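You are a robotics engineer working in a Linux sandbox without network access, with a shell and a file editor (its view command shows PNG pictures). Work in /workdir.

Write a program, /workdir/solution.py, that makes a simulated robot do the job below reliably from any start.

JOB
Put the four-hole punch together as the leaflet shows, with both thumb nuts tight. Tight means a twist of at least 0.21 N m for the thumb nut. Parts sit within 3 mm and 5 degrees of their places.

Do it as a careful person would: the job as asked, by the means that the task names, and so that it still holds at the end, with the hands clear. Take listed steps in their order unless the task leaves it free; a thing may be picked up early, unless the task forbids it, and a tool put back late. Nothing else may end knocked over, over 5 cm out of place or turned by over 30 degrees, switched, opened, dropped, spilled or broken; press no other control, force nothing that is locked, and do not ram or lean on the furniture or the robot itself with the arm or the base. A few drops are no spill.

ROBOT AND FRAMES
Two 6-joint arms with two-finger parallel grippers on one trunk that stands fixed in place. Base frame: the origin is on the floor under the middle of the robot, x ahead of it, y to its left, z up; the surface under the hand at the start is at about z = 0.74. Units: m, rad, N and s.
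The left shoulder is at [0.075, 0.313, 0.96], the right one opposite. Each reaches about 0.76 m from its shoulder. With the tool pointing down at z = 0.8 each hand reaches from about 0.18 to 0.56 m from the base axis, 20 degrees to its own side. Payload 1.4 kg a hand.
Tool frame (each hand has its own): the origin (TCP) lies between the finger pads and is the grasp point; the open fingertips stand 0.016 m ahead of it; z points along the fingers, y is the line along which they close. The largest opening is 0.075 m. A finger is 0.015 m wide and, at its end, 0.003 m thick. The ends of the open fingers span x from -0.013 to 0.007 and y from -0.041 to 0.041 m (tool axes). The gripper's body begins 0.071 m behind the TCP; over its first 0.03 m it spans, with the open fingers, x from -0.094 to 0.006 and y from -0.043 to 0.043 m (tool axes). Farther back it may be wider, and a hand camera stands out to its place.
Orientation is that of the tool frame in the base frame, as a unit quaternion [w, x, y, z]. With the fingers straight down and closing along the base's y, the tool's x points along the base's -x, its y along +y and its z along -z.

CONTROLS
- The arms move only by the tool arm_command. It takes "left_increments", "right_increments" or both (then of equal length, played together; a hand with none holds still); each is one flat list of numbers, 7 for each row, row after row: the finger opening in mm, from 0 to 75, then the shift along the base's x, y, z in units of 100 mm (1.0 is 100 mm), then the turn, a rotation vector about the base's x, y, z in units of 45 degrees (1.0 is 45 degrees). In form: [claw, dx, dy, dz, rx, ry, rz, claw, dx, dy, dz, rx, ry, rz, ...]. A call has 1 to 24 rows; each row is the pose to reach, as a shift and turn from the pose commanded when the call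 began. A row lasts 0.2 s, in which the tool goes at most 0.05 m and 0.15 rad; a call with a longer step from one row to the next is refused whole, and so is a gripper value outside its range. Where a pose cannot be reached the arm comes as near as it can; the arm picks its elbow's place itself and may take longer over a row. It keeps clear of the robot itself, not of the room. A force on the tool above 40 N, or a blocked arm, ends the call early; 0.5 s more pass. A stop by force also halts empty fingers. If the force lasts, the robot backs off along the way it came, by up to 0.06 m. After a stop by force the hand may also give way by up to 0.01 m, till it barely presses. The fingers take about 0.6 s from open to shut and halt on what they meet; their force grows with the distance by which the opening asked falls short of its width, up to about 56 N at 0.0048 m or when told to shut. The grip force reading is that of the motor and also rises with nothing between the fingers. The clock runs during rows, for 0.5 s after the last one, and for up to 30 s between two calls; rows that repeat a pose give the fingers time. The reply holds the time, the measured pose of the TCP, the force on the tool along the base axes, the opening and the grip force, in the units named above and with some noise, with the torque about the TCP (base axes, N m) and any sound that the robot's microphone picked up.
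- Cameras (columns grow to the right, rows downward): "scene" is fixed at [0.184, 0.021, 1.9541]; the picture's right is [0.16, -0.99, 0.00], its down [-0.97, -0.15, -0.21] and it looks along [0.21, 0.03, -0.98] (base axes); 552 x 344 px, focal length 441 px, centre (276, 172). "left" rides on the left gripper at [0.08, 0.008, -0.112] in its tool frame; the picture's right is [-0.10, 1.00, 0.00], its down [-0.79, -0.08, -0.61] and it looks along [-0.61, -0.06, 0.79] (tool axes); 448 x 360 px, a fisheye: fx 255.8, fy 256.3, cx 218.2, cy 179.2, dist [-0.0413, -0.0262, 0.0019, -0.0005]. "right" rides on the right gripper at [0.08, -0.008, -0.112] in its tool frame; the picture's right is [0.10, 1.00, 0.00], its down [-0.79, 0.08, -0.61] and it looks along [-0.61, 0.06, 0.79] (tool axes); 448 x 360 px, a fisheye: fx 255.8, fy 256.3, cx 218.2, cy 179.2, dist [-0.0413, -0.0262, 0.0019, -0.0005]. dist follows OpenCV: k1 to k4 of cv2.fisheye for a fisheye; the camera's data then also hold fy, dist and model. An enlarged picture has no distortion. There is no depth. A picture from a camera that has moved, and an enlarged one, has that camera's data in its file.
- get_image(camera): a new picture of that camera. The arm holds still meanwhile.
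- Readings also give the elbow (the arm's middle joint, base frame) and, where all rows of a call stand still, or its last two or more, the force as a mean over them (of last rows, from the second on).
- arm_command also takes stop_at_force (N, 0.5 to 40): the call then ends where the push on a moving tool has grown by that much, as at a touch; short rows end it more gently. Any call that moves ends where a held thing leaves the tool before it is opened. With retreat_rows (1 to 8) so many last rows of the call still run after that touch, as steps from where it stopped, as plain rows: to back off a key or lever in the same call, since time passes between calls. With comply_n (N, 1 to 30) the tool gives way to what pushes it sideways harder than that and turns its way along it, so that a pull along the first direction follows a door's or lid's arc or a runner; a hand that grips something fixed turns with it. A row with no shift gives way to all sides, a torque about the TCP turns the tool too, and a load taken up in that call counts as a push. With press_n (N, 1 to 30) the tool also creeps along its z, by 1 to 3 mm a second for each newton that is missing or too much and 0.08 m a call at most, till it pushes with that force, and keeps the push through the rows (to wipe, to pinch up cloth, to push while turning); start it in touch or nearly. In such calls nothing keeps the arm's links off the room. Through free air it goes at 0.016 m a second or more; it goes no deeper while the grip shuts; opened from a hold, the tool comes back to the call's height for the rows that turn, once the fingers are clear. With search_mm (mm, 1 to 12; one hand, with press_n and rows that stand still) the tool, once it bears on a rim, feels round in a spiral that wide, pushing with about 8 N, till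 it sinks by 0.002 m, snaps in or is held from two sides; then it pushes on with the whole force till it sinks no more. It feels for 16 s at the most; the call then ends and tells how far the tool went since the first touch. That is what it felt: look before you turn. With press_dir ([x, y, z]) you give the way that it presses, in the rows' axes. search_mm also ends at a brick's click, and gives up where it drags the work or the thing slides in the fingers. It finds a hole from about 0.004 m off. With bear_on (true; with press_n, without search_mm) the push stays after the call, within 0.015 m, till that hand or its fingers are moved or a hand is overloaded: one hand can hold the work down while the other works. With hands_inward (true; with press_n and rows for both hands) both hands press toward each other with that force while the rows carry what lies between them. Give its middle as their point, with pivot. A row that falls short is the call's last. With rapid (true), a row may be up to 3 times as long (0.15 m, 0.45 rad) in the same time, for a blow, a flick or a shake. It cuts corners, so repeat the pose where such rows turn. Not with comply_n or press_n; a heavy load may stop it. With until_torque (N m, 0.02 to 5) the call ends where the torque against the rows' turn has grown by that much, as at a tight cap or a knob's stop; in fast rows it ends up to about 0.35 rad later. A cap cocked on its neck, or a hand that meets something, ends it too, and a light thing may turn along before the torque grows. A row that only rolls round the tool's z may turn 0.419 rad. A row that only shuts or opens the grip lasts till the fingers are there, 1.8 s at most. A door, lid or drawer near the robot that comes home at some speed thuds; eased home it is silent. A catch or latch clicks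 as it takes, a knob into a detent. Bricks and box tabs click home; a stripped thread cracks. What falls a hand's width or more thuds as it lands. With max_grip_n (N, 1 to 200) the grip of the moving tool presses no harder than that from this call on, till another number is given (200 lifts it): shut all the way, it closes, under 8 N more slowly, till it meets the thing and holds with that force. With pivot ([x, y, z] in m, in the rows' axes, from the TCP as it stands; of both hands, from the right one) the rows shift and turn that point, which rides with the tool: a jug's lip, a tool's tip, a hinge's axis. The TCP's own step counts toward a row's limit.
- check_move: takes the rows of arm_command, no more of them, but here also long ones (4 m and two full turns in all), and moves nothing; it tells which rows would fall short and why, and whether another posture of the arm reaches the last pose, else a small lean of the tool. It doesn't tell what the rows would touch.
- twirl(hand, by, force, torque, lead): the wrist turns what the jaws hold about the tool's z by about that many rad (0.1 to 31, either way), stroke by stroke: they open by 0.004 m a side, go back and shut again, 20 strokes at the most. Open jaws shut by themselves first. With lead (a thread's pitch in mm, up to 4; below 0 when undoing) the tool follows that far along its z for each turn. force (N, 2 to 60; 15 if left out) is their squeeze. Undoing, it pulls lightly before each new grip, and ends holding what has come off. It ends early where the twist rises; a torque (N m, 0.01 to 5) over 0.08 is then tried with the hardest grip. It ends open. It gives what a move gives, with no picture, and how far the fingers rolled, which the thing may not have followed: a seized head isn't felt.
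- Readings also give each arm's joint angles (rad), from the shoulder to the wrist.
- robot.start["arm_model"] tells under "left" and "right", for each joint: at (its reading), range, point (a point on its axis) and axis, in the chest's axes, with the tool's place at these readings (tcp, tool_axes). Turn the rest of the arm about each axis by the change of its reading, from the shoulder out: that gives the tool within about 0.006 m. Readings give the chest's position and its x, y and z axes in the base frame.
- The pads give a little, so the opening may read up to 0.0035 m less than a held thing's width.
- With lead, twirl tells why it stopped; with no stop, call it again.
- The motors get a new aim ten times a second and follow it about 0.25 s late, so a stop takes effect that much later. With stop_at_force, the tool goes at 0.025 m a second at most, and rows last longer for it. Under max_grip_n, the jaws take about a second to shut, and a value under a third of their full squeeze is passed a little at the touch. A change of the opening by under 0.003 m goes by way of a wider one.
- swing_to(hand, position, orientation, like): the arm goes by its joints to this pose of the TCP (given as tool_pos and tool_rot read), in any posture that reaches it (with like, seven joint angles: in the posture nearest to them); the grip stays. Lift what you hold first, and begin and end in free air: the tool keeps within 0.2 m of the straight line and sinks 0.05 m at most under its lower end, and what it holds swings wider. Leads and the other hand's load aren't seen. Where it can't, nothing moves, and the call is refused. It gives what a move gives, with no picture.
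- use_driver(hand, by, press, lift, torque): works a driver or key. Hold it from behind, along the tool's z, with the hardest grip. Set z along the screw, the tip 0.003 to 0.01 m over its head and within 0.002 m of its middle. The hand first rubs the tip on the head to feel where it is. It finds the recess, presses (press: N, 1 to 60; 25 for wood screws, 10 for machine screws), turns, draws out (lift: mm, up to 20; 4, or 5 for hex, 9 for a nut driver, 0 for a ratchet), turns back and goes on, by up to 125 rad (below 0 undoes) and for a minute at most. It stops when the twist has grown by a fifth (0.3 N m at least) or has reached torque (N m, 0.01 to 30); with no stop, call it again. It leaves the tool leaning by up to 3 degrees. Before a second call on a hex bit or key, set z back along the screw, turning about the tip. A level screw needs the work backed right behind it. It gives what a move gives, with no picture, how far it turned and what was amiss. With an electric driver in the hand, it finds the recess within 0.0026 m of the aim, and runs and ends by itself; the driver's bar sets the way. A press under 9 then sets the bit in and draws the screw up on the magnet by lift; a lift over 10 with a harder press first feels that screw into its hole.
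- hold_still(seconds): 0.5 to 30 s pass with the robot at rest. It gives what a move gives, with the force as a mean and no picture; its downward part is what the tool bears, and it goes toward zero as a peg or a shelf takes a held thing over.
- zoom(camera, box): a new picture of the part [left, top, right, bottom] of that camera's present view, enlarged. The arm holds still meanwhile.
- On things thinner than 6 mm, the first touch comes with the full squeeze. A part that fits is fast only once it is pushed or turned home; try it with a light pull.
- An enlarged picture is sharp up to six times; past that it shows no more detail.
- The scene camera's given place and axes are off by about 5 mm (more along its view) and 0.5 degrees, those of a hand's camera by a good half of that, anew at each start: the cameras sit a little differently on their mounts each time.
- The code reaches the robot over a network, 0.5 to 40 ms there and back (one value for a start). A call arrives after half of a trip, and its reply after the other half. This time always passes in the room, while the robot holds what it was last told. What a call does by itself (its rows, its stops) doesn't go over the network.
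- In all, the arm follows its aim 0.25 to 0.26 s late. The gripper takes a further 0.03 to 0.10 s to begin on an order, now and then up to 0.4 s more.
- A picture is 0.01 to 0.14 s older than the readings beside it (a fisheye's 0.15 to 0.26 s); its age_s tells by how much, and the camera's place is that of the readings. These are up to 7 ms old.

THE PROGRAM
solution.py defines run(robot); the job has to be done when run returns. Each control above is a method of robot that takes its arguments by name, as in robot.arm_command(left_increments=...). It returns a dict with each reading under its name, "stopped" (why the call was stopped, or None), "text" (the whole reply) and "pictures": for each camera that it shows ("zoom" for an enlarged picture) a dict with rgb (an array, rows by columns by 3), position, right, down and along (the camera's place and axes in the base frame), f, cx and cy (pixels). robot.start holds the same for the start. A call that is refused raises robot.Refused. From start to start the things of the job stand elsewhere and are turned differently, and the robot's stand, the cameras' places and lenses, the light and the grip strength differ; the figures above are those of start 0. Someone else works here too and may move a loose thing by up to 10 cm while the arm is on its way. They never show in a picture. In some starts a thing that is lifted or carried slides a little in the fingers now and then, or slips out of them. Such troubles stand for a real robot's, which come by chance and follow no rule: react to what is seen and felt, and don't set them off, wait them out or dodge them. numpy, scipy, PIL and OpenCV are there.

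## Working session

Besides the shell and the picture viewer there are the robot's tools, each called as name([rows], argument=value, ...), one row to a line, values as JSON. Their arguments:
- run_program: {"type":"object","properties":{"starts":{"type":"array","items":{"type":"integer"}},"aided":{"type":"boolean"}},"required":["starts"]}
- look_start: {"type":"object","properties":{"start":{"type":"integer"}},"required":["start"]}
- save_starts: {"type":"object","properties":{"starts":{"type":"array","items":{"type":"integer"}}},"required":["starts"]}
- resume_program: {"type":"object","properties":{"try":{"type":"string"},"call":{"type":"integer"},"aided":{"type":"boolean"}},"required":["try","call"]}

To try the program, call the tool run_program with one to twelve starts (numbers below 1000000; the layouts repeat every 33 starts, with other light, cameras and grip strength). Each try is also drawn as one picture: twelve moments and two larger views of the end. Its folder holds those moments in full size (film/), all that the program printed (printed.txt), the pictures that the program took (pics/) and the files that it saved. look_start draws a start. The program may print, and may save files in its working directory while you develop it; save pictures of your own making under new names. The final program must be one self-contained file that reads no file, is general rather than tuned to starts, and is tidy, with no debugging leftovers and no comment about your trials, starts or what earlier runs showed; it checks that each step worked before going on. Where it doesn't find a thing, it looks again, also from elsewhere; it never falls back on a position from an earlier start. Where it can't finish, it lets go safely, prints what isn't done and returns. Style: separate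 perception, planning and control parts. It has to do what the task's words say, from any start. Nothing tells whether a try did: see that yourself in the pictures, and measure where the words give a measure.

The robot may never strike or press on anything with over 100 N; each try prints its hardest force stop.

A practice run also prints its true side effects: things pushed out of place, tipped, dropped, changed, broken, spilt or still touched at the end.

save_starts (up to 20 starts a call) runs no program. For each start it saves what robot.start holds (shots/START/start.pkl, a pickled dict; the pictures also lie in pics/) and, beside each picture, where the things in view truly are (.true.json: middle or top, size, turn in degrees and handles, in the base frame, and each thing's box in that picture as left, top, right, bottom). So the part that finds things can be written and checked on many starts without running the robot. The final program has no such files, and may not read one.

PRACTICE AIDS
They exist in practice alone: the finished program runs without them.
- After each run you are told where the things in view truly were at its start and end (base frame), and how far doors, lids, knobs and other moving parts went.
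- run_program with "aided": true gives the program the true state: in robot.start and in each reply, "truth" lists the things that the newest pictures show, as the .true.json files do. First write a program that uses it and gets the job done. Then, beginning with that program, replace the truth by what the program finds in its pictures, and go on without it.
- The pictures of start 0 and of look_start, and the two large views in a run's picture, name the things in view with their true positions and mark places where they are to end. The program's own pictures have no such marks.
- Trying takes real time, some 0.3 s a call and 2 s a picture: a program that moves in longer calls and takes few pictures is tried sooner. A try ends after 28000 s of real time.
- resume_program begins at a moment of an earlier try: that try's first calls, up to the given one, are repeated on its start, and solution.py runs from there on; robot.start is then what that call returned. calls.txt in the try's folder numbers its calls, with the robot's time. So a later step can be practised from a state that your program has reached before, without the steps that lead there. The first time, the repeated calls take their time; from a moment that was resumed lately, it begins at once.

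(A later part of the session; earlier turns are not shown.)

```bash
cd /workdir; cat src/e_scene.py
```

```text
from d_calib import *  #DBG


# =============================================================================
# Perception: finding the things on the table
# =============================================================================

# The spread of a pose that is known to lie flat at its height.
LEVEL = np.array([1e-4, 1e-4, 0.05, 0.01, 0.01, 1e-5])


class Chart:
    """A grid over the table, seen from above: rows run along x, columns along y."""

    CORNER, SIZE = np.array([0.10, -0.80]), np.array([0.76, 1.60])

    def __init__(self, cell):
        self.cell = cell
        self.shape = tuple(np.round(self.SIZE / cell).astype(int))

    def point(self, index):
        """The x and y of a cell given by its flat index."""
        return self.CORNER + np.stack(np.unravel_index(index, self.shape), -1) * self.cell

    def pixels(self, points):
        return ((np.asarray(points)[..., :2] - self.CORNER) / self.cell)[..., ::-1]

    def disc(self, radius):
        steps = np.arange(-int(radius / self.cell), int(radius / self.cell) + 1) * self.cell
        return (np.hypot(*np.meshgrid(steps, steps)) <= radius).astype(np.uint8)

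    def votes(self, sheets, height):
        """How many pictures show each material in each cell of the level plane at that height."""
        plane = np.array([[0, self.cell, self.CORNER[0]], [self.cell, 0, self.CORNER[1]],
                          [0, 0, TABLE + height], [0, 0, 1]])
        one_vote = np.eye(8, dtype=np.uint8).view(np.uint64)[:, 0]
        total = np.zeros(self.shape, np.uint64)
        for sheet in sheets:
            warp = sheet.lens @ inverse(sheet.shot.tool @ sheet.shot.model.mount)[:3] @ plane
            total += one_vote[cv2.warpPerspective(sheet.materials, warp, self.shape[::-1],
                                                  flags=cv2.WARP_INVERSE_MAP | cv2.INTER_NEAREST)]
        return total.view(np.uint8).reshape(self.shape + (8,)).astype(np.float32)

    def shares(self, sheets, height, doubt=0.01):
        """The share of the pictures that show each material, less where there are few."""
        votes = self.votes(sheets, height)
        return votes / (votes[..., BARE:].sum(2, keepdims=True) + doubt)

    def match(self, share, box, yaws, within=True):
        """The level pose, within a mask, at which a rectangle is best filled by a share and best stands out."""
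        steps = np.arange(-0.21, 0.2101, self.cell)
        best = (-np.inf, None)
        near_robot = int((0.2 - self.CORNER[0]) / self.cell)
        for yaw in yaws:
            local = grid(steps, steps) @ about(2, yaw)[:2, :2]
            outside = (np.abs(local - box[:2].mean(1)) - np.diff(box[:2])[:, 0] / 2).max(1)
            inner, rim = outside < 0, (outside >= 0) & (outside < 14 * MM)
            kernel = np.float32(inner / inner.sum() - 0.7 * rim / rim.sum()).reshape(len(steps), -1)
            response = cv2.filter2D(share, -1, kernel, borderType=cv2.BORDER_REPLICATE) * within
            response[:near_robot] = 0
            if response.max() > best[0]:
                best = (response.max(), on_table(*self.point(response.argmax()), yaw))
        return best


class Relief:
    """The height of all things over the table, widened by each of a few clearances."""

    CLEARANCES = np.array([0, 2, 4, 6, 10, 14, 20]) * MM

    def __init__(self, things):
        self.chart = Chart(2 * MM)
        heights = np.full(self.chart.shape, TABLE, np.float32)
        pieces = [(piece[:, 2].max() + (3 * MM if thing.kind.small and not thing.seated else 0), piece)
                  for thing in things for piece in thing.pieces]
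        for top, piece in sorted(pieces, key=lambda pair: pair[0]):
            paint_hull(heights, self.chart.pixels(piece), float(top))
        self.layers = np.array([cv2.dilate(heights, self.chart.disc(c + 1e-6)).ravel() for c in self.CLEARANCES])

    def depths(self, poses, points):
        """For each layer and pose, how far the deepest of the points lies under the relief."""
        x, y, z = np.moveaxis(np.float32(poses[:, :3, :3]) @ np.float32(points.T) + np.float32(poses[:, :3, 3:]), 1, 0)
        rows, columns = (np.clip((values - low) / self.chart.cell + 0.5, 0, size - 1).astype(np.int32)
                         for values, low, size in zip((x, y), self.chart.CORNER, self.chart.shape))
        cells = rows * self.chart.shape[1] + columns
        return np.array([(layer[cells] - z).max(1) for layer in self.layers])

    def room(self, model, tools, opening):
        """The clearance around the hand at each tool pose; below zero where it would touch."""
        fingers = self.depths(tools, Gripper.finger_skin(opening)) < -1.2 * MM
        body = self.depths(tools, Gripper.body_skin(model.mount)) < -4 * MM
        return np.r_[-MM, self.CLEARANCES][(fingers[:-2] & body[2:]).sum(0)]

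    def blocks_view(self, model, tools, height):
        """Whether something hides the grasp point of each tool pose from the camera, raised by a height."""
        eyes = raised(tools @ model.mount, height)[:, :3, 3]
        parts = np.linspace(0.15, 1, 12)[:, None, None]
        points = (parts * eyes + (1 - parts) * tools[:, :3, 3]).reshape(-1, 3)
        return (self.depths(shift(points), np.zeros((1, 3)))[2] > 0).reshape(len(parts), -1).any(0)


@dataclass
class Sheet:
    """The materials in one picture, less those that known things account for."""

    shot: Shot
    lens: np.ndarray
    materials: np.ndarray


def sheets_of(shots, known=()):
    return [Sheet(shot, np.array([[view.focal, 0, view.centre[0]], [0, view.focal, view.centre[1]], [0, 0, 1]]),
                  view.unexplained(known)) for shot in shots for view in shot.views()]


def align_wrist(model, shots):
    """Find the wrist's offsets roughly: those at which the pictures agree best on the coloured things."""
    chart, sheets = Chart(7 * MM), sheets_of(shots)

    def agreement(offsets):
        model.errors = model.USUAL.copy()
        model.errors[3:6] = offsets
        model.errors[9:12] -= model.miss_in_middle(model.errors)
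        votes = chart.votes(sheets, 12 * MM)
        coloured = votes[..., BLUE:STEEL]
        return (coloured * (coloured - 1)).sum() / (1 + ((votes[..., BARE:].sum(2) - 1) * coloured.sum(2)).sum())

    best = np.zeros(3)
    for joint, step, count in ((0, 0.03, 7), (1, 0.02, 5), (2, 0.02, 5), (0, 0.012, 3), (1, 0.01, 2), (2, 0.01, 2)):
        best = max(best + np.outer(np.arange(-count, count + 1) * step, np.eye(3)[joint]), key=agreement)
    agreement(best)


def spot_large(shots, kind, known, materials=(), heights=(0,), table=None, count=1):
    """Rough places for a bar or a rack by its colour, the likeliest first.

    It may show other materials too, lie at one of several heights, and have to lie on a mask of the table.
    """
    chart, box, sheets = Chart(6 * MM), kind.shape.boxes[0], sheets_of(shots, known)
    within = True if table is None else cv2.erode(cv2.resize(np.uint8(table), chart.shape[::-1]), chart.disc(13 * MM))
    shares = [chart.shares(sheets, height + 0.7 * box[2, 1], 0.3)[..., [kind.materials[0], *materials]].sum(2)
              for height in heights]
    alike = [thing for thing in known if thing.kind.materials[0] == kind.materials[0]]
    for _ in range(count):
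        for share, thing in itertools.product(shares, alike):
            paint_hull(share, chart.pixels(thing.pieces[0]), 0)
        score, place = max((chart.match(share, box, np.radians(np.arange(-90, 90, 3)), within) for share in shares),
                           key=lambda match: match[0])
        log('spot', kind.name, '%.2f' % score, place[:2, 3] * 1e3, '%.0f' % np.degrees(yaw_of(place)))  #DBG
        if score < 0.3:
            return
        alike.append(Thing(kind, place))
        yield Thing(kind, place)


def end_for_end(thing):
    """The pose of a bar turned round within its own outline."""
    middle = shift(thing.shape.middle)
    return thing.place @ middle @ pose(about(2, np.pi)) @ inverse(middle)


def sight(shots, things, reach, swing=0.0):
    """Find bars and racks by their edges in each shot that shows enough of them."""
    sightings = []
    for shot in shots:
        for thing in things:
            views = [view.crop(thing.bounds, reach + 0.2 * swing) for view in shot.views() if view.takes_in(thing)]
            others = [other for other in things if other is not thing]
            if sum(Trace.of(view, thing.shape, thing.place, others).lengths.sum() for view in views) > 350:
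                fit = locate(views, thing.shape, thing.place, [0.02] * 3 + [reach] * 3, reach, others, swing)
                if fit.share > 0.45:
                    sightings.append(Sighting.of(shot.model, shot.posture, thing, views[0].camera, fit))
    return sightings


def best_reading(shots, choices, others=()):
    """Of several things that fill one outline, the one whose holes the pictures show."""
    scores = np.zeros(len(choices))
    nudges = grid([0], [0], [0], *[[-1.5 * MM, 0, 1.5 * MM]] * 2, [0])
    for view in views_of(shots):
        view = view.crop(choices[0].bounds, 5 * MM)
        for index, thing in enumerate(choices):
            holes = Shape(rims=thing.shape.rims / MM)
            length = Trace.of(view, holes, thing.place, others).lengths.sum()
            if length > 20:
                scores[index] += length * (edge_scores([view], holes, thing.place, nudges, MM, others).max() - 0.3)
    log('reading', [t.kind.name for t in choices], scores)  #DBG
    return choices[scores.argmax()]


def right_way_round(shots, thing, kinds, others):
    ways = [Thing(kind, place) for kind in kinds for place in (thing.place, end_for_end(thing))]
    return best_reading(shots, ways, others)


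def find_coloured_bars(models, shots, known):
    """Find the three bars that stand out by their colour, and calibrate the arms by them."""
    bars = []
    for kind in (BASE, BED, HANDLE):
        bars += spot_large(shots, kind, known + bars)
    calibrate(models, sight(shots, bars, 18 * MM, 0.04))
    for bar in bars:
        if not bar.kind.reversible:
            bar.place = right_way_round(shots, bar, [bar.kind], [other for other in bars if other is not bar]).place
    calibrate(models, sight(shots, bars, 5 * MM))
    return bars


def resting(thing, others):
    """The pose in which a thing, let fall straight down, lies lowest on the table and the others."""
    middle = thing.middle
    level = shift(middle) @ pose(rotation_onto(thing.place[:3, 2], UP)) @ shift(-middle) @ thing.place
    leans = np.zeros((1, 3)) if thing.kind.small else grid(np.arange(-3, 4) * 0.1, np.arange(-30, 31) * 0.01, [0])
    places = shift(middle) @ pose(turn(leans @ level[:3, :3].T)) @ shift(-middle) @ level
    depths = Relief(others).depths(places, thing.shape.skin)[1]
    best = (depths + 10 * MM * np.abs(leans[:, 0])).argmin()
    return raised(places[best], depths[best])


def find_bar(shots, kind, known, table, heights=np.arange(4) * 20 * MM, hints=()):
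    """Find one bar, which may lie on other things or near one of some hinted poses; None if it isn't seen."""
    spread, fits = [0.1, 0.05, 0.05, 0.01, 0.01, 0.005], []
    for place in hints:
        views = best_views(shots, carry(place, kind.shape.middle), 0.22, 6)
        fits.append(locate(views, kind.shape, place, spread, 10 * MM, known, level=False))
    for bar in spot_large(shots, kind, known, heights=heights, table=table, count=4):
        views = best_views(shots, bar.middle, 0.22, 6)
        flat = locate(views, bar.shape, bar.place, LEVEL, 12 * MM, known, 0.04)
        if np.mean([other.contains(carry(flat.place, bar.shape.skin), 0) for other in known], 1).max() < 0.1:
            fits.append(replace(flat, share=flat.share + 0.05))
        for reach in (12 * MM, 5 * MM) if len(heights) > 1 else ():
            fits.append(locate(views, bar.shape, resting(bar, known), spread, reach, known, 3 * reach, reach > 5 * MM))
            bar.place = fits[-1].place
        if any(fit.share > 0.6 for fit in fits):
            break
    fit = max(fits, key=lambda fit: fit.share, default=None)
    if fit: log('bar fits', ['%.2f' % f.share for f in fits], fit.place[:3, 3] * 1e3); show('bar', best_views(shots, fit.place[:3, 3], 0.22, 3), [Thing(kind, fit.place)])  #DBG
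    if fit is None or fit.share < 0.35:
        return None
    bar = Thing(kind, fit.place)
    return bar if kind.reversible else right_way_round(shots, bar, [kind], known)


def find_punch(shots, parts, others, table):
    """The pose of the base, first of the parts, with the rest of them on it; None if it isn't seen."""
    punch = as_one(parts)
    materials = [part.kind.materials[0] for part in parts[1:] if not part.kind.small]
    seen = next(spot_large(shots, BASE, others, materials, table=table), None)
    views = best_views(shots, (seen or parts[0]).middle, 0.25, 6)
    places = [punch.place] + ([] if seen is None else [seen.place, end_for_end(seen)])
    fits = [locate(views, punch.shape, place, LEVEL, 15 * MM, others, 0.04) for place in places]
    fit = max(fits, key=lambda fit: fit.share)
    log('punch fits', ['%.2f' % f.share for f in fits], twist_between(punch.place, fit.place) * 1e3)  #DBG
    return fit.place if fit.share > 0.3 else None


def find_racks(shots, known):
    racks = []
    while len(racks) < 2 and (rack := next(spot_large(shots, DIE_RACK, known + racks), None)):
        views = best_views(shots, rack.middle, 0.15, 6)
        rack.place = refine(views, Shape([PLATE]), rack.place, LEVEL, 6 * MM, known).place
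        racks.append(right_way_round(shots, rack, (DIE_RACK, PIN_RACK), known))
    return racks


def find_leaflet(shots, known):
    """Find the leaflet by the red bars in its lowest row of pictures, then by its lines."""
    chart = Chart(6 * MM)
    share = np.ascontiguousarray(chart.shares(sheets_of(shots, known), 47 * MM, 0.5)[..., RED])
    score, place = chart.match(share, np.array([[16, 38], [-177, 85]]) * MM, np.radians(np.arange(-30, 31, 3)))
    views = best_views(shots, carry(place, [0.04, 0, 0.07]), 0.35, 5, known)
    fit = locate(views, LEAFLET.shape, place @ LEAFLET_LEAN, LEVEL, 70 * MM, known, 0.15)
    log('leaflet %.2f %.2f' % (score, fit.share), place[:2, 3] * 1e3, fit.place[:2, 3] * 1e3, '%.0f' % np.degrees(yaw_of(fit.place)))  #DBG
    return Thing(LEAFLET, fit.place) if fit.share > 0.35 else None


def bare_table(shots):
    """A mask, on the finest chart, of where the table top is."""
    chart = Chart(8 * MM)
    bare = np.uint8(chart.shares(sheets_of(shots), 0, 0.5)[..., BARE] > 0.6)
    _, labels, sizes, _ = cv2.connectedComponentsWithStats(cv2.morphologyEx(bare, cv2.MORPH_OPEN, chart.disc(16 * MM)))
    top = np.zeros(Chart(2 * MM).shape, np.uint8)
    paint_hull(top, 4 * np.argwhere(labels == 1 + sizes[1:, cv2.CC_STAT_AREA].argmax())[:, ::-1], 1)
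    return top > 0


def best_views(shots, point, radius, count, others=()):
    """The views that show a point in the most detail, cropped to a radius around it."""
    around = point + grid(*[[-8 * MM, 8 * MM]] * 2, [0])
    ranked = []
    for view in views_of(shots):
        if view.local(point)[2] > 0.05 and view.shows(view.project(around)).all():
            hidden = np.zeros(len(around), bool)
            for other in others:
                if np.linalg.norm(other.middle - point) < 0.25:
                    hidden |= other.hides(around, view.eye)
            size = np.linalg.norm(point - view.eye) / view.focal
            ranked.append((size * (1 + 2 * hidden.mean()), len(ranked), view))
    return [view.crop([point], radius) for _, _, view in sorted(ranked)[:count]]


# -- small parts ----------------------------------------------------------------

# How much each material at a pixel speaks for a piece of a small part; bright steel mirrors what is near.
LOOKS_MIRROR = np.array([0, 0, 0, -0.1, -0.1, -0.05, 0.6, 0])
LOOKS_STEEL = np.array([0, -0.1, 0, -0.5, -0.5, -0.3, 1, 0.1])
LOOKS_BLACK = np.array([0, -0.8, 0.4, -1, -1, -1, 0.4, 1])
LOOKS_BRASS = np.array([0, -1, -1, 1, -1, -0.3, -0.7, -0.3])
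LOOKS_WIRE = np.array([0, -0.3, -0.5, 1, -0.5, 0, -0.3, 0])
LOOKS = {DIE: (LOOKS_MIRROR, LOOKS_STEEL), COLLAR: (LOOKS_BLACK,), NUT: (LOOKS_BRASS, LOOKS_BRASS),
         SPRING: (LOOKS_WIRE,), PIN: (LOOKS_MIRROR, LOOKS_BLACK)}
SUNK_IN_SEAT = {DIE: 7 * MM, SPRING: 3 * MM, PIN: 14 * MM}
CLEAR_EVIDENCE = {DIE: 220, COLLAR: 450, NUT: 700, SPRING: 250, PIN: 200}


def tipped_axes(kind):
    """Directions in which the axis of a small part can point when it leans or lies."""
    tilts = {PIN: (30, 45, 58, 70, 82, 110), DIE: (22, 90, 110), NUT: (20, 125)}.get(kind, (22, 90))
    axes = []
    for tilt in np.radians(tilts):
        count = round((36 if kind is PIN else 14) * np.sin(tilt))
        axes += [about(2, yaw) @ about(1, tilt) @ UP for yaw in np.arange(count) * 2 * np.pi / count]
    return axes


@dataclass
class Guess:
    """A small part that may rest on a floor, the evidence for it, and by how many pixels each view disagrees."""

    thing: Thing
    floor: float
    evidence: float
    colour: float
    edges: float
    nudges: list

    @property
    def plausible(self):
        return self.evidence > 85 and self.edges > (0.17 if self.thing.kind is SPRING else 0.3) and self.colour > 0.2

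    @property
    def clear(self):
        return self.evidence > CLEAR_EVIDENCE[self.thing.kind] and self.edges > 0.5


class Inspection:
    """Weighs what a few views show at one spot against the known kinds of small part."""

    STEP = 1.2 * MM
    OFFSETS = grid(*[np.arange(-8, 9)] * 2)

    def __init__(self, views, others, floors=()):
        self.views, self.floors = views, list(floors)
        self.others = [other for other in others if any(view.takes_in(other) for view in views)]
        self.materials = [view.unexplained(self.others) for view in views]

    def maps(self, view, materials, thing):
        """For each offset across a view: the area of fitting colour and the length of fitting edge.

        Beside each stands the most that it could be; all are in millimetres.
        """
        size = view.pixel_size(thing.middle)
        step, pieces = self.STEP / size, thing.pieces
        corner = view.project(thing.middle) - 32 * step
        canvas = np.zeros((65, 65), np.uint8)
        for index in np.argsort([-np.linalg.norm(piece.mean(0) - view.eye) for piece in pieces]):
            paint_hull(canvas, (view.project(pieces[index]) - corner) / step, int(index) + 1)
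        rows, columns = np.nonzero(cv2.erode(canvas, np.ones((2, 2), np.uint8)))
        looks = np.array(LOOKS[thing.kind])[canvas[rows, columns] - 1] * (self.STEP / MM) ** 2
        moves = self.OFFSETS[:, None] * step
        pixels = np.float32(corner + (np.c_[columns, rows] - 0.5) * step) + np.float32(moves)
        seen = cv2.remap(materials, pixels, None, cv2.INTER_NEAREST, borderValue=HIDDEN)
        trace = Trace.of(view, thing.shape, thing.place, self.others).thinned(120)
        edges = trace.support(trace.pixels + moves, self.STEP) if len(trace.points) else 0 * moves[:, 0, 0]
        return np.stack(np.broadcast_arrays(looks[np.arange(len(rows)), seen].sum(1), looks.max(1).sum(),
                                            edges * size / MM, trace.lengths.sum() * size / MM), -1)

    def weigh(self, thing, floor, shifts):
        """The best of some shifts for a thing; each view may be off by a little."""
        weight = 1.0 if thing.kind is SPRING else 4.0
        lowest = thing.corners[:, 2].min() + shifts[:, 2] - floor
        total = -1500 * np.maximum(lowest, 0) - 50000 * np.maximum(-lowest - 1.5 * MM, 0)
        choices = []
        for view, materials in zip(self.views, self.materials):
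            maps = self.maps(view, materials, thing)
            step = self.STEP / view.pixel_size(thing.middle)
            moves = (view.project(thing.middle + shifts) - view.project(thing.middle)) / step
            nudges = self.OFFSETS - moves[:, None]
            scores = maps @ [1, 0, weight, -0.33 * weight] - 12 * np.square(nudges).sum(2)
            total += scores.max(1) / len(self.views)
            choices.append((maps[scores.argmax(1)], nudges[np.arange(len(shifts)), scores.argmax(1)] * step))
        best = total.argmax()
        colour, area, edges, length = sum(maps[best] for maps, _ in choices) + 1e-9
        return Guess(Thing(thing.kind, shift(shifts[best]) @ thing.place), floor, total[best], colour / area,
                     edges / length, [nudges[best] for _, nudges in choices])

    def polish(self, guess, tilt):
        """Fit a guess to the edges; the tilt is how freely its axis may turn."""
        thing = guess.thing
        views = [view.nudged(nudge) for view, nudge in zip(self.views, guess.nudges)]
        fit = refine(views, thing.shape, thing.place, [tilt] * 3 + [0.002, 0.002, 0.001], 1.5 * MM, self.others)
        return self.weigh(Thing(thing.kind, fit.place), guess.floor, np.zeros((1, 3)))

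    def with_axis(self, kind, axis, point):
        """The best guess for a part that rests with its bulk near a point; None if that is too high or low."""
        bottom, top = kind.shape.cylinders[-1, 2:4]
        place = pose(rotation_onto(UP, axis), point) @ shift([0, 0, -(bottom + top) / 2])
        floors = [floor for other in self.others for floor in other.floors_under(point, SUNK_IN_SEAT.get(kind))]
        steps, guesses = np.arange(-3, 4) * 2 * MM, []
        for floor in [TABLE] + [floor for floor in floors + self.floors if floor > TABLE + 8 * MM]:
            clear = carry(place, kind.shape.corners)[:, 2].min() - floor
            if (abs(axis[2]) > 0.99 and floor == TABLE) or -10 * MM < clear < 15 * MM:
                guesses.append(self.weigh(Thing(kind, raised(place, -clear)), floor,
                                          grid(steps, steps, np.arange(3) * 2.5 * MM)))
        guesses = [guess for guess in guesses if not any(other.fills(guess.thing.bulk) for other in self.others)]
        return max(guesses, key=lambda guess: guess.evidence, default=None)

    def propped(self, thing):
        """Whether a part that leans has something to lean on."""
        if abs(thing.place[2, 2]) < 0.35:
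            return True
        return any(other.contains(thing.corners, 4 * MM).any() for other in self.others)

    def identify(self, point, kinds):
        """The most likely small part near a point; None if nothing fits."""
        standing = [self.with_axis(kind, axis, point) for kind in kinds
                    for axis in ([UP] if kind.reversible else [UP, -UP])]
        guesses = [self.polish(guess, 0.01) for guess in standing if guess]
        best = max(guesses, key=lambda guess: guess.evidence, default=None)
        if best and best.edges > 0.15 and best.evidence > -20 and not best.clear:
            tipped = [self.with_axis(kind, axis, point) for kind in kinds for axis in tipped_axes(kind)]
            for guess in sorted(filter(None, tipped), key=lambda guess: -guess.evidence)[:4]:
                guess = self.polish(self.polish(guess, 0.15), 0.15)
                guess.evidence -= 15 if self.propped(guess.thing) else 150
                guesses.append(guess)
        self.ranking = sorted(guesses, key=lambda guess: -guess.evidence)  #DBG
        best = max(guesses, key=lambda guess: guess.evidence, default=None)
        return best if best and best.plausible else None


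def blobs(shots, known):
    """Points where the pictures agree on a small patch that nothing known accounts for.

    Each comes with its clearness and the kinds of part that have its colour, the clearest first.
    """
    chart, sheets, found = Chart(3 * MM), sheets_of(shots, known), []
    heights = np.array([6, 12, 17, 23, 31, 43, 50, 61]) * MM
    palettes = ((STEEL, (DIE, COLLAR)), (BLACK, (COLLAR, PIN, DIE)), (YELLOW, (NUT, SPRING)))
    core, ring = chart.disc(6.5 * MM), chart.disc(27 * MM) - np.pad(chart.disc(18 * MM), 3)
    kernel = np.float32(np.pad(core, 7) / core.sum() - 1.6 * ring / ring.sum())
    layers = [chart.shares(sheets, height, 1.0) for height in heights]
    for material, kinds in palettes:
        stack = np.array([cv2.filter2D(layer[..., material], -1, kernel) for layer in layers])
        response = stack.max(0)
        for index in np.flatnonzero((response > 0.2) & (response == cv2.dilate(response, chart.disc(12 * MM)))):
            height = heights[stack.reshape(len(heights), -1)[:, index].argmax()]
            found.append((response.flat[index], np.r_[chart.point(index), TABLE + height], kinds))
    return sorted(found, key=lambda blob: -blob[0])


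def find_small_parts(shots, known, wanted, chances):
    """The small parts that the shots show besides the known things; wanted counts them by kind.

    The chances, on the finest chart, tell how likely a part is at each place.
    """
    found, open_kinds, misses = [], dict(wanted), 0
    solid = [thing for thing in known if thing.kind not in (DIE_RACK, PIN_RACK)]
    for clearness, point, kinds in blobs(shots, known):
        kinds, parts = [kind for kind in kinds if open_kinds.get(kind)], [thing for _, thing in found]
        column, row = Chart(2 * MM).pixels(point).astype(int)
        chance = chances[row, column]
        if not (kinds and chance) or any(part.contains(point[None], 5 * MM)[0] for part in parts) or any(
                thing.contains(point[None], 0)[0] for thing in solid):
            continue
        views = best_views(shots, point, 55 * MM, 4, known + parts)
        inspection = Inspection(views, known + parts)
        guess = inspection.identify(point, kinds) if len(views) > 1 else None
        if len(views) > 1: log('blob %.2f' % clearness, (point - TABLE * UP) * 1e3, len(views), 'OK' if guess else '--', ' | '.join('%s t%.0f %.0f c%.2f e%.2f' % (g.thing.kind.name, np.degrees(g.thing.tilt), g.evidence, g.colour, g.edges) for g in inspection.ranking[:3]))  #DBG
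        if guess:
            found.append((guess.evidence * clearness * chance, guess.thing))
            open_kinds[guess.thing.kind] -= guess.evidence * chance > 0.6 * CLEAR_EVIDENCE[guess.thing.kind]
        misses += guess is None
        if misses > 40:
            break
    found.sort(key=lambda pair: -pair[0])
    return [thing for kind, count in wanted.items() for thing in [part for _, part in found if part.kind is kind][:count]]
```

```bash
cd /workdir; cat src/e_vclose.py src/f_plan.py
```

```text
from e_scene import *  #DBG


# =============================================================================
# Perception: close looks
# =============================================================================

def with_new_axis(thing, fitted):
    """The pose of a small part moved onto a fitted one, without spinning it about its axis."""
    axis, fitted = thing.place[:3, 2], Thing(thing.kind, fitted)
    rotation = rotation_onto(axis, fitted.place[:3, 2])
    return shift(fitted.bulk) @ pose(rotation) @ shift(-thing.bulk) @ thing.place


def small_part_closely(views, thing, others):
    """The pose of a loose small part, as the last of some close views shows it; None if it isn't there."""
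    inspection = Inspection(views, others, [thing.corners[:, 2].min() - MM])
    freedom = 0.15 if abs(thing.place[2, 2]) < 0.99 else 0.01
    guess = inspection.with_axis(thing.kind, thing.place[:3, 2], thing.bulk)
    guess = guess and inspection.polish(guess, freedom)
    if guess: log(' close %.0f c%.2f e%.2f' % (guess.evidence, guess.colour, guess.edges), np.array(guess.nudges).ravel())  #DBG
    if not (guess and guess.clear):
        guess = inspection.identify(thing.bulk, [thing.kind])
        if guess and np.linalg.norm(guess.thing.bulk - thing.bulk) > 5 * MM:
            guess = inspection.identify(guess.thing.bulk, [thing.kind])
        log(' identify', ' | '.join('t%.0f %.0f c%.2f e%.2f' % (np.degrees(g.thing.tilt), g.evidence, g.colour, g.edges) for g in inspection.ranking[:3]))  #DBG
    if guess is None:
        return None
    fit = refine(views[-1:], thing.shape, guess.thing.place, [0.01] * 3 + [0.003, 0.003, 0.001], 2 * MM, others)
    log(' fit %.2f' % fit.share, twist_between(guess.thing.place, fit.place) * 1e3)  #DBG
    return with_new_axis(thing, fit.place)


def bar_closely(views, thing, others):
    """The pose of a loose bar, followed from view to view; None if it isn't there."""
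    place, lean = thing.place, 0.01 if thing.tilt < 0.02 else 0.04
    for view, reach in zip(views, (10 * MM, 3 * MM)):
        fit = locate([view], thing.shape, place, [lean, lean, 0.03, reach, reach, 0.003], reach, others, 3 * reach)
        log(' bar %.2f %.0f' % (fit.share, fit.length * 1e3), twist_between(place, fit.place) * 1e3)  #DBG
        if fit.share < 0.55:
            return None
        place = fit.place
    return place


def pose_in_hand(shot, held):
    """Fit a held part, expected at a pose in the tool frame; it may have slid and swung between the pads."""
    hand = Gripper.finger_pieces(shot.opening + 2 * MM) + Gripper.BODY.pieces[:1]
    views = [View(picture, shot.model.mount, hand=hand) for picture in shot.pictures]
    fit = locate(views, held.shape, held.place, [0.01, 0.05, 0.02, 0.003, 0.001, 0.003], 4 * MM, level=False)
    if fit.share < 0.75:
        slides = np.arange(-6, 7) * 2 * MM
        swings = np.arange(-6, 7) * (0.09 if held.kind.small else 0.025)
        twists = grid([0], swings, [0], slides, [0], slides)
        centred = shift(held.bulk) @ pose(turn(twists[:, :3]), twists[:, 3:]) @ shift(-held.bulk) @ held.place
        scores = edge_scores(views, held.shape, held.place, twist_between(held.place, centred), 2 * MM)
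        scores *= 1 - 0.1 * np.square(twists / np.abs(twists).max(0).clip(MM)).sum(1)
        fits = [refine(views, held.shape, place, [0.01, 0.15, 0.02, 0.004, 0.001, 0.004], 2 * MM)
                for place in centred[np.argsort(-scores)[:8]]]
        best = max(fits, key=lambda other: other.share)
        log(' in hand wide %.2f -> %.2f' % (fit.share, best.share), twist_between(held.place, best.place) * 1e3)  #DBG
        fit = best if best.share > fit.share + 0.1 else fit
    show('held', views, [Thing(held.kind, fit.place)], '%.2f' % fit.share)  #DBG
    return fit


def main_axis(thing):
    """The two ends of a bar, or of a small part's axis."""
    half = [0, 0, thing.shape.height / 2] if thing.kind.small else [STUDS[1] * MM, 0, 0]
    return carry(thing.place, thing.shape.middle + np.outer([-1, 1], half))


def sits_like(part, seated):
    """Whether a part lies as it does on its seat, as nearly as pictures can tell."""
    misses = main_axis(part) - main_axis(seated)
    lean = angle_between(part.place[:3, 2], seated.place[:3, 2])
    return np.abs(misses[:, 2]).max() < 2.7 * MM and np.linalg.norm(misses.mean(0)[:2]) < 3 * MM and lean < 0.12


def on_or_off_seat(views, seated, others, heights):
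    """Fit a part that should lie on its seat, but may lean, or stand beside it or at one of some heights over it."""
    shape, seat = seated.shape, seated.place
    spread = [0.1, 0.1, 0.02] + [0.004] * 3
    fit = refine(views, shape, seat, spread, 2 * MM, others)
    if fit.share > 0.72 and sits_like(Thing(seated.kind, fit.place), seated):
        return fit
    if seated.kind.small:
        leans = [np.zeros(3)] + [tilt * about(2, yaw)[:, 0] for tilt in (0.2, 0.45) for yaw in np.arange(8) * np.pi / 4]
        shifts = grid([0], [0], [0], *[np.arange(-5, 6) * 2 * MM] * 2, heights)
        trials = [(seat @ pose(turn(lean)), shifts) for lean in leans]
    else:
        first, second, across = grid(heights, heights, np.arange(-3, 4) * 2 * MM).T
        twists = np.outer((first - second) / np.ptp(STUDS) / MM, np.eye(6)[1])
        twists[:, 4], twists[:, 5] = across, (first + second) / 2
        trials = [(seat @ pose(about(0, roll)), twists) for roll in (0, -0.15, 0.15)]
    starts = []
    for place, twists in trials:
        scores = edge_scores(views, shape, place, twists, 2 * MM, others)
        starts += [(scores[index], twisted(place, twists[index])) for index in np.argsort(-scores)[:2]]
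    starts.sort(key=lambda start: -start[0])
    other = max((refine(views, shape, place, spread, 2 * MM, others) for _, place in starts[:8]),
                key=lambda other: other.share)
    log(' seat wide %.2f -> %.2f' % (fit.share, other.share), twist_between(seat, fit.place) * 1e3, twist_between(seat, other.place) * 1e3)  #DBG
    return other if other.share > fit.share + 0.06 else fit
from e_scene import *  #DBG


# =============================================================================
# Planning: room for the hand, grasps, moves and routes
# =============================================================================

OPEN = 75 * MM
HOVER = 45 * MM
HAND_OUTLINE = np.vstack([Gripper.finger_skin(OPEN)[::3], Gripper.BODY.skin[::5], Gripper.BODY.pieces[0]])


def trunk_gap(read):
    """How far the open hand stays in front of the trunk at each tool pose, as the robot reckons it."""
    flat = read.reshape(-1, 4, 4)
    gaps = np.full(len(flat), 1.0)
    near = np.flatnonzero(flat[:, 0, 3] < 0.4)
    x, y, z = np.moveaxis(flat[near, :3, :3] @ HAND_OUTLINE.T + flat[near, :3, 3:], 1, 0)
    (_, front), (_, side), (bottom, top) = TRUNK.shape.boxes[0]
    level = (np.abs(y) < side + 12 * MM) & (z > TABLE + bottom - 12 * MM) & (z < TABLE + top + 12 * MM)
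    gaps[near] = np.where(level, x - front, 1.0).min(1)
    return gaps.reshape(read.shape[:-2])


def strain(model, tools):
    """A cost for how near each tool pose takes the arm to its limits, and the hand to the trunk."""
    kinematics, posture = model.kinematics, model.posture(tools)
    spare = np.minimum(posture - kinematics.low, kinematics.high - posture) - 0.03
    spare[..., 2] = np.minimum(spare[..., 2], (posture[..., 2] - kinematics.LEAST_ELBOW + 0.04) / 3)
    costs = np.where((spare > 0).all(-1), (0.1 / np.maximum(spare, 0.004)).sum(-1) ** 1.5 / 3, np.inf)
    return costs + np.interp(trunk_gap(kinematics.forward(posture)) / MM, [4, 12, 22], [20, 4, 0], left=np.inf)


def ill_luck(model, tools):
    """A cost for tool poses that are like those at which this arm has failed."""
    costs = np.zeros(len(tools))
    for failed in model.failures:
        twists = twist_between(failed, tools) / np.repeat([0.5, 30 * MM], 3)
        costs += 5 * np.exp(-np.square(twists).sum(1))
    return costs


def rate(model, relief, tools, kind):
    """The cost of gripping or letting go of a part at each tool pose; infinite where that can't be done."""
    flat = tools.reshape(-1, 4, 4)
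    costs = np.full(len(flat), np.inf)
    some = np.flatnonzero(flat[:, 2, 2] < -0.15)
    if len(some):
        costs[some] = strain(model, flat[some]) + 0.3 * strain(model, raised(flat[some], HOVER))
    some = np.flatnonzero(np.isfinite(costs))
    for first in range(0, len(some), 300):
        batch = some[first:first + 300]
        room = relief.room(model, flat[batch], kind.width + 4 * MM)
        costs[batch] += np.interp(room / MM, [0, 2, 4, 6, 10], [12, 4, 1.5, 0.6, 0], left=np.inf)
        costs[batch] += 6 * relief.blocks_view(model, flat[batch], HOVER) + ill_luck(model, flat[batch])
    return costs.reshape(tools.shape[:-2])


def awkwardness(tools, ratings, kind):
    """A cost for fitting a part with a leaning hand, and for having little room to turn a nut."""
    lean = angle_between(tools[..., :3, 2], -UP)
    if kind is not NUT:
        return (lean / 0.3) ** 2
    share = np.isfinite(ratings).mean(1, keepdims=True)
    return np.where(lean < 0.3, (lean / 0.1) ** 2 + 40 * (0.55 - share).clip(0), np.inf)


def opening_for(model, relief, tool, kind):
    """An opening that shares the room at a tool pose between the fingers' insides and outsides."""
    return min(OPEN, kind.width + 5 * MM + max(0, relief.room(model, tool[None], kind.width + 4 * MM)[0]))


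@cache
def symmetries(kind):
    """The motions that leave a part looking the same."""
    middle = shift(kind.shape.middle)
    if not kind.small:
        return middle @ pose(about(2, np.pi * np.arange(1 + kind.reversible))) @ inverse(middle)
    spins = pose(about(2, np.radians(np.arange(0, 360, 12))))
    flip = middle @ pose(about(0, np.pi)) @ inverse(middle)
    return np.concatenate([spins, flip @ spins]) if kind.reversible else spins


SLANT_STEP = np.radians(7.5)


@cache
def grasps(kind):
    """Tool poses in a part's frame, in the order of their slant about the closing line, and a cost for each."""
    count = 7 if not kind.small else 12 if kind.reversible else 24
    poses, costs = [], []
    offsets = [0] if kind.small else np.array([0, -15, 15, -30, 30]) * MM
    for yaw, offset in itertools.product([0] if kind.small else [0, np.pi], offsets):
        for slant in np.arange(-count, count + 1) * SLANT_STEP:
            rotation = tool_rotation(yaw, slant)
            sine, cosine = abs(np.sin(slant)), abs(np.cos(slant))
            pad = 16 * MM - (5.5 - 6.5 * cosine) / sine * MM if kind.small and sine > 0.75 else 9 * MM
            corners = (np.array([(-7 * MM, 0, 16 * MM - pad), (6 * MM, 0, 16 * MM - pad)]) @ rotation.T)[:, 2]
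            upright = abs(slant) < np.pi / 2 + 0.01
            height = kind.grip - corners.min() if upright else kind.shape.height - 2.5 * MM - corners.max()
            poses.append(pose(rotation, [offset, kind.shape.middle[1], height]) @ shift([0, 0, -pad]))
            costs.append(min(slant ** 2, 1.5) + (offset / (12 * MM)) ** 2)
    return np.array(poses), np.array(costs)


@dataclass
class Station:
    """A pose at which a part is taken up or put down, and by how much it may lean when let go."""

    place: np.ndarray
    slack: float = 0.0
    final: bool = False


@dataclass
class Move:
    """One arm takes a part up at a tool pose and brings it to a station."""

    model: ArmModel
    tool: np.ndarray
    station: Station
    cost: float


@dataclass
class Stroke:
    """One arm draws a part along with its fingertips, from a tool pose and by a way."""

    model: ArmModel
    tool: np.ndarray
    way: np.ndarray
    cost: float


class Planner:
    """Finds the cheapest way to bring a part to one of its places, by way of the table if need be."""

    RELAY_COST = 5.0

    def __init__(self, models, thing, others, bare):
        self.models, self.thing, self.kind = models, thing, thing.kind
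        self.relief = Relief(others)
        self.bare = bare
        self.grasps, self.grasp_costs = grasps(self.kind)
        self._ratings = {}

    def tools(self, station):
        return station.place @ symmetries(self.kind)[:, None] @ self.grasps

    def ratings(self, station):
        """The cost for each arm, symmetry and grasp at a station."""
        key = station.place.tobytes()
        if key not in self._ratings:
            tools = self.tools(station)
            self._ratings[key] = np.array([rate(model, self.relief, tools, self.kind) for model in self.models])
            if station.final:
                self._ratings[key] = 2 * self._ratings[key] + awkwardness(tools, self._ratings[key], self.kind)
        return self._ratings[key]

    def taking(self, station):
        return self.ratings(station).min(1) + self.grasp_costs

    def leaving(self, station):
        costs = self.ratings(station).min(1)
        steps = np.arange(-int(station.slack / SLANT_STEP), int(station.slack / SLANT_STEP) + 1)
        return ndimage.grey_erosion(costs, structure=-2.0 * steps[None] ** 2, mode="nearest")

    def free_spots(self, radius, most):
        """Well spread points on the bare table, around the middle, with that much free room."""
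        chart = self.relief.chart
        taken = (self.relief.layers[0].reshape(chart.shape) > TABLE + MM) | ~self.bare
        room = cv2.distanceTransform(np.uint8(~taken), cv2.DIST_L2, 3).ravel() * chart.cell
        cells = np.flatnonzero(room > radius)
        points = chart.point(cells)
        merit = np.minimum(room[cells], radius + 30 * MM) - 0.12 * np.linalg.norm(points - [0.35, 0], axis=1)
        spots = []
        while len(spots) < most and np.isfinite(merit).any():
            spots.append(points[merit.argmax()])
            merit[np.linalg.norm(points - spots[-1], axis=1) < 70 * MM] = -np.inf
        return spots

    def standing_relays(self):
        slack = {PIN: 0, SPRING: SLANT_STEP}.get(self.kind, 2 * SLANT_STEP)
        return [Station(on_table(*spot, 0), slack + 1e-6) for spot in self.free_spots(35 * MM, 24)]

    def lying_relays(self):
        lean = pose(about(1, np.radians(82 if self.kind is PIN else 90))) @ shift(-self.kind.shape.middle)
        lean = raised(lean, -carry(lean, self.kind.shape.corners)[:, 2].min())
        return [Station(on_table(*spot, yaw) @ lean, 3 * SLANT_STEP + 1e-6)
                for spot in self.free_spots(55 * MM, 6) for yaw in np.arange(6) * np.pi / 3]

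    def bar_relays(self):
        places = on_table(*grid(np.arange(0.24, 0.6, 0.015), np.arange(-0.3, 0.31, 0.03),
                                np.radians(np.arange(0, 180 if self.kind.reversible else 360, 15))).T)
        skin = self.kind.shape.skin[self.kind.shape.skin[:, 2] == 0]
        places = places[self.relief.depths(places, skin)[4] < MM]
        ends = self.relief.chart.pixels(rotate(places[:, None], self.kind.shape.bounds) + places[:, None, :3, 3])
        ends = np.clip(ends.round().astype(int), 0, np.array(self.bare.shape[::-1]) - 1)
        places = places[self.bare[ends[..., 1], ends[..., 0]].all(1)]
        return [Station(place) for place in places[::1 + len(places) // 120]]

    def cheapest(self, goals, relays):
        start = Station(self.thing.place)
        stations = relays + goals
        taking = np.array([self.taking(station) for station in [start] + relays])
        leaving = np.array([self.leaving(station) for station in stations])
        moves = (taking[:, None] + leaving[None]).min((2, 3))
        to_go = np.r_[np.full(len(relays), np.inf), np.zeros(len(goals))]
        for _ in range(3):
            to_go[:len(relays)] = (moves[1:] + to_go).min(1) + self.RELAY_COST * (3 if self.kind is PIN else 1)
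        best = (moves[0] + to_go).argmin()
        arm, grasp = np.unravel_index((taking[0] + leaving[best]).argmin(), leaving[best].shape)
        tool = self.tools(start)[self.ratings(start)[arm, :, grasp].argmin(), grasp]
        return Move(self.models[arm], tool, stations[best], moves[0, best] + to_go[best])

    def first_move(self, goals):
        """The first move on the cheapest way to a goal; None if there is no way."""
        relays = []
        move = self.cheapest(goals, relays)
        for more, tolerable in self.relay_choices():
            if move.cost > tolerable and np.isfinite(self.taking(Station(self.thing.place))).any():
                relays += more()
                move = self.cheapest(goals, relays)
        return move if np.isfinite(move.cost) else None

    def relay_choices(self):
        """Ways to put the part down in between, each with the cost from which it is worth a thought."""
        return ((self.standing_relays, 12), (self.lying_relays, 40)) if self.kind.small else ((self.bar_relays, 14),)

    def way_out(self, model, held):
        """The handiest station on the table for a part that is held at a pose in the tool frame."""
        for more, _ in self.relay_choices():
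            stations = more()
            costs = [setting_down(model, self.relief, held, station)[0] + 0.1 * rank * self.kind.small
                     for rank, station in enumerate(stations)]
            if np.isfinite(costs).any():
                return stations[np.argmin(costs)]
        return None

    def rakes(self, yaw):
        """Tool poses from which the shut fingertips draw the part away from a yaw, and a cost for each.

        The tips either reach behind the part, or dip into its top.
        """
        middle, corners, ahead = self.thing.middle, self.thing.corners, about(2, yaw)[:, 0]
        pitches, rolls = np.radians(grid(np.arange(0, 61, 5), [-90, -70, -45, 0, 45, 70, 90])).T
        rotations = tool_rotation(yaw, pitches) @ about(2, rolls)
        fingers = rotate(rotations[:, None], Gripper.finger_skin(0))
        tips = fingers[np.arange(len(fingers)), fingers[..., 2].argmin(1)]
        top = np.r_[middle[:2], corners[:, 2].max()]
        sunk = min(9 * MM, np.ptp(corners[:, 2]) - 3.5 * MM)
        beyond = ((corners - middle) @ ahead).max() + 5 * MM + sunk * np.tan(pitches)
        points = np.vstack([top - sunk * UP + np.outer(beyond, ahead) - tips, top - 3 * MM * UP + 2 * MM * ahead - tips])
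        return pose(np.concatenate([rotations] * 2), points), np.r_[pitches, pitches + 8]

    def raking(self):
        """A stroke that draws a part which no grasp reaches to a better place."""
        strokes = []
        for yaw, model in itertools.product(np.radians(np.arange(0, 360, 10)), self.models):
            way = -45 * MM * about(2, yaw)[:, 0]
            after = Station(shift(way) @ self.thing.place)
            tools, costs = self.rakes(yaw)
            costs = costs + strain(model, tools) + strain(model, shift(way) @ tools) + ill_luck(model, tools)
            if np.isinf(costs.min()) or self.relief.depths(after.place[None], self.kind.shape.skin)[0, 0] > 3 * MM:
                continue
            for part in (0, 0.5, 1):
                costs[self.relief.room(model, shift(part * way) @ tools, 0) < 2 * MM] = np.inf
            if np.isfinite(costs.min()):
                strokes.append(Stroke(model, tools[costs.argmin()], way, costs.min() + min(self.taking(after).min(), 60)))
        return min(strokes, key=lambda stroke: stroke.cost, default=None)


def setting_down(model, relief, held, station):
    """The cost and the best tool pose for putting a part, held at a pose in the tool frame, down at a station."""
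    steps = np.arange(-int(station.slack / 0.04), int(station.slack / 0.04) + 1) * 0.04
    hinge = unit(held.place[1, :3])
    leans = pose(turn(np.outer(steps, hinge)))
    places = station.place @ symmetries(held.kind)[:, None] @ leans
    lowest = (places[..., 2, :3] @ held.shape.corners.T).min(-1) + places[..., 2, 3]
    places = raised(places, carry(station.place, held.shape.corners)[:, 2].min() - lowest)
    tools = places @ inverse(held.place)
    costs = rate(model, relief, raised(tools, 5 * MM), held.kind) + 2 * (steps / SLANT_STEP) ** 2
    return costs.min(), tools.reshape(-1, 4, 4)[costs.argmin()]


def roomiest(model, relief, tools, load):
    """Of some tool poses, the first that has the most room for the arm, the hand and its load."""
    hand = relief.room(model, tools, load.kind.width)
    touching = relief.depths(raised(tools @ load.place, 8 * MM), load.shape.skin)[2] > 0
    costs = np.minimum(strain(model, tools), 50) + 100 * touching + 100 * (hand < 0) + 300 * (6 * MM - hand).clip(0)
    return tools[(costs + 0.5 * np.arange(len(tools))).argmin()]


def spun(tool, point, angles):
    """A pose turned about the upright through a point."""
    return shift(point) @ pose(about(2, angles)) @ shift(-point) @ tool


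def widest_stroke(model, relief, tool, point, opening):
    """The first and last angle of the longest clockwise turn that the hand can make about a point."""
    angles = np.radians(np.arange(360, -360, -5))
    tools = spun(tool, point, angles)
    runs, count = ndimage.label((strain(model, tools) < 4) & (relief.room(model, tools, opening) >= 0))
    if not count:
        return 0.0, 0.0
    return angles[runs == 1 + np.bincount(runs)[1:].argmax()][[0, -1]]


def lookout(model, relief, now, part, across, seen_from):
    """The cost and the best tool pose for a look at a part: from a new side, and if it can be, across the punch."""
    standoff = 55 * MM + part.shape.height / 2 if part.kind.small else 0.13
    rotations = tool_rotation(*grid(np.radians(np.arange(0, 360, 10)), np.radians([-10, 0, 10, 20, 30, 40])).T)
    tools = pose(rotations, part.middle) @ shift([0, 0, -standoff])
    rays = unit(part.middle - (tools @ model.mount)[:, :3, 3])
    costs = strain(model, tools) + 0.7 * np.abs(model.posture(tools) - model.posture(now)).max(1)
    costs += (2 if part.kind.small else 6) * (1 - np.abs(rays @ across))
    for eye in seen_from:
        costs += 100 * (0.5 - angle_between(rays, part.middle - eye)).clip(0)
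    costs[relief.room(model, tools, OPEN) < 10 * MM] = np.inf
    return costs.min(), tools[costs.argmin()]


def route(model, relief, start, end, points):
    """A dense path that takes the points, given in the tool frame, up over everything and down again."""
    first, last = model.kinematics.allowed(model.posture(np.array([start, end])))
    parts = np.linspace(0, 1, 50)[:, None]
    middle = (first + last) / 2
    tucked = np.r_[middle[0], 0.55, 1.25, 0.9, 0, middle[5]]
    options = []
    for pull in (0, 0.5, 1):
        path = model.from_posture(first + parts * (last - first) + pull * np.sin(np.pi * parts) * (tucked - middle))
        lowest = (path[:, 2, :3] @ points.T).min(1) + path[:, 2, 3]
        need = np.maximum(relief.depths(path, points)[-1] + 22 * MM, TABLE + 70 * MM - lowest).clip(0)
        lift = ndimage.uniform_filter1d(ndimage.maximum_filter1d(need, 15), 9)
        path = raised(path, lift)
        options.append((lift.max() + 0.04 * pull + 0.02 * np.isinf(strain(model, path)).sum(), len(options), path))
    path = min(options)[2]
    return np.concatenate([line(start, path[0]), path, line(path[-1], end)])


def line(start, end):
    return twisted(start, np.linspace(0, 1, 11)[1:, None] * twist_between(start, end))
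```

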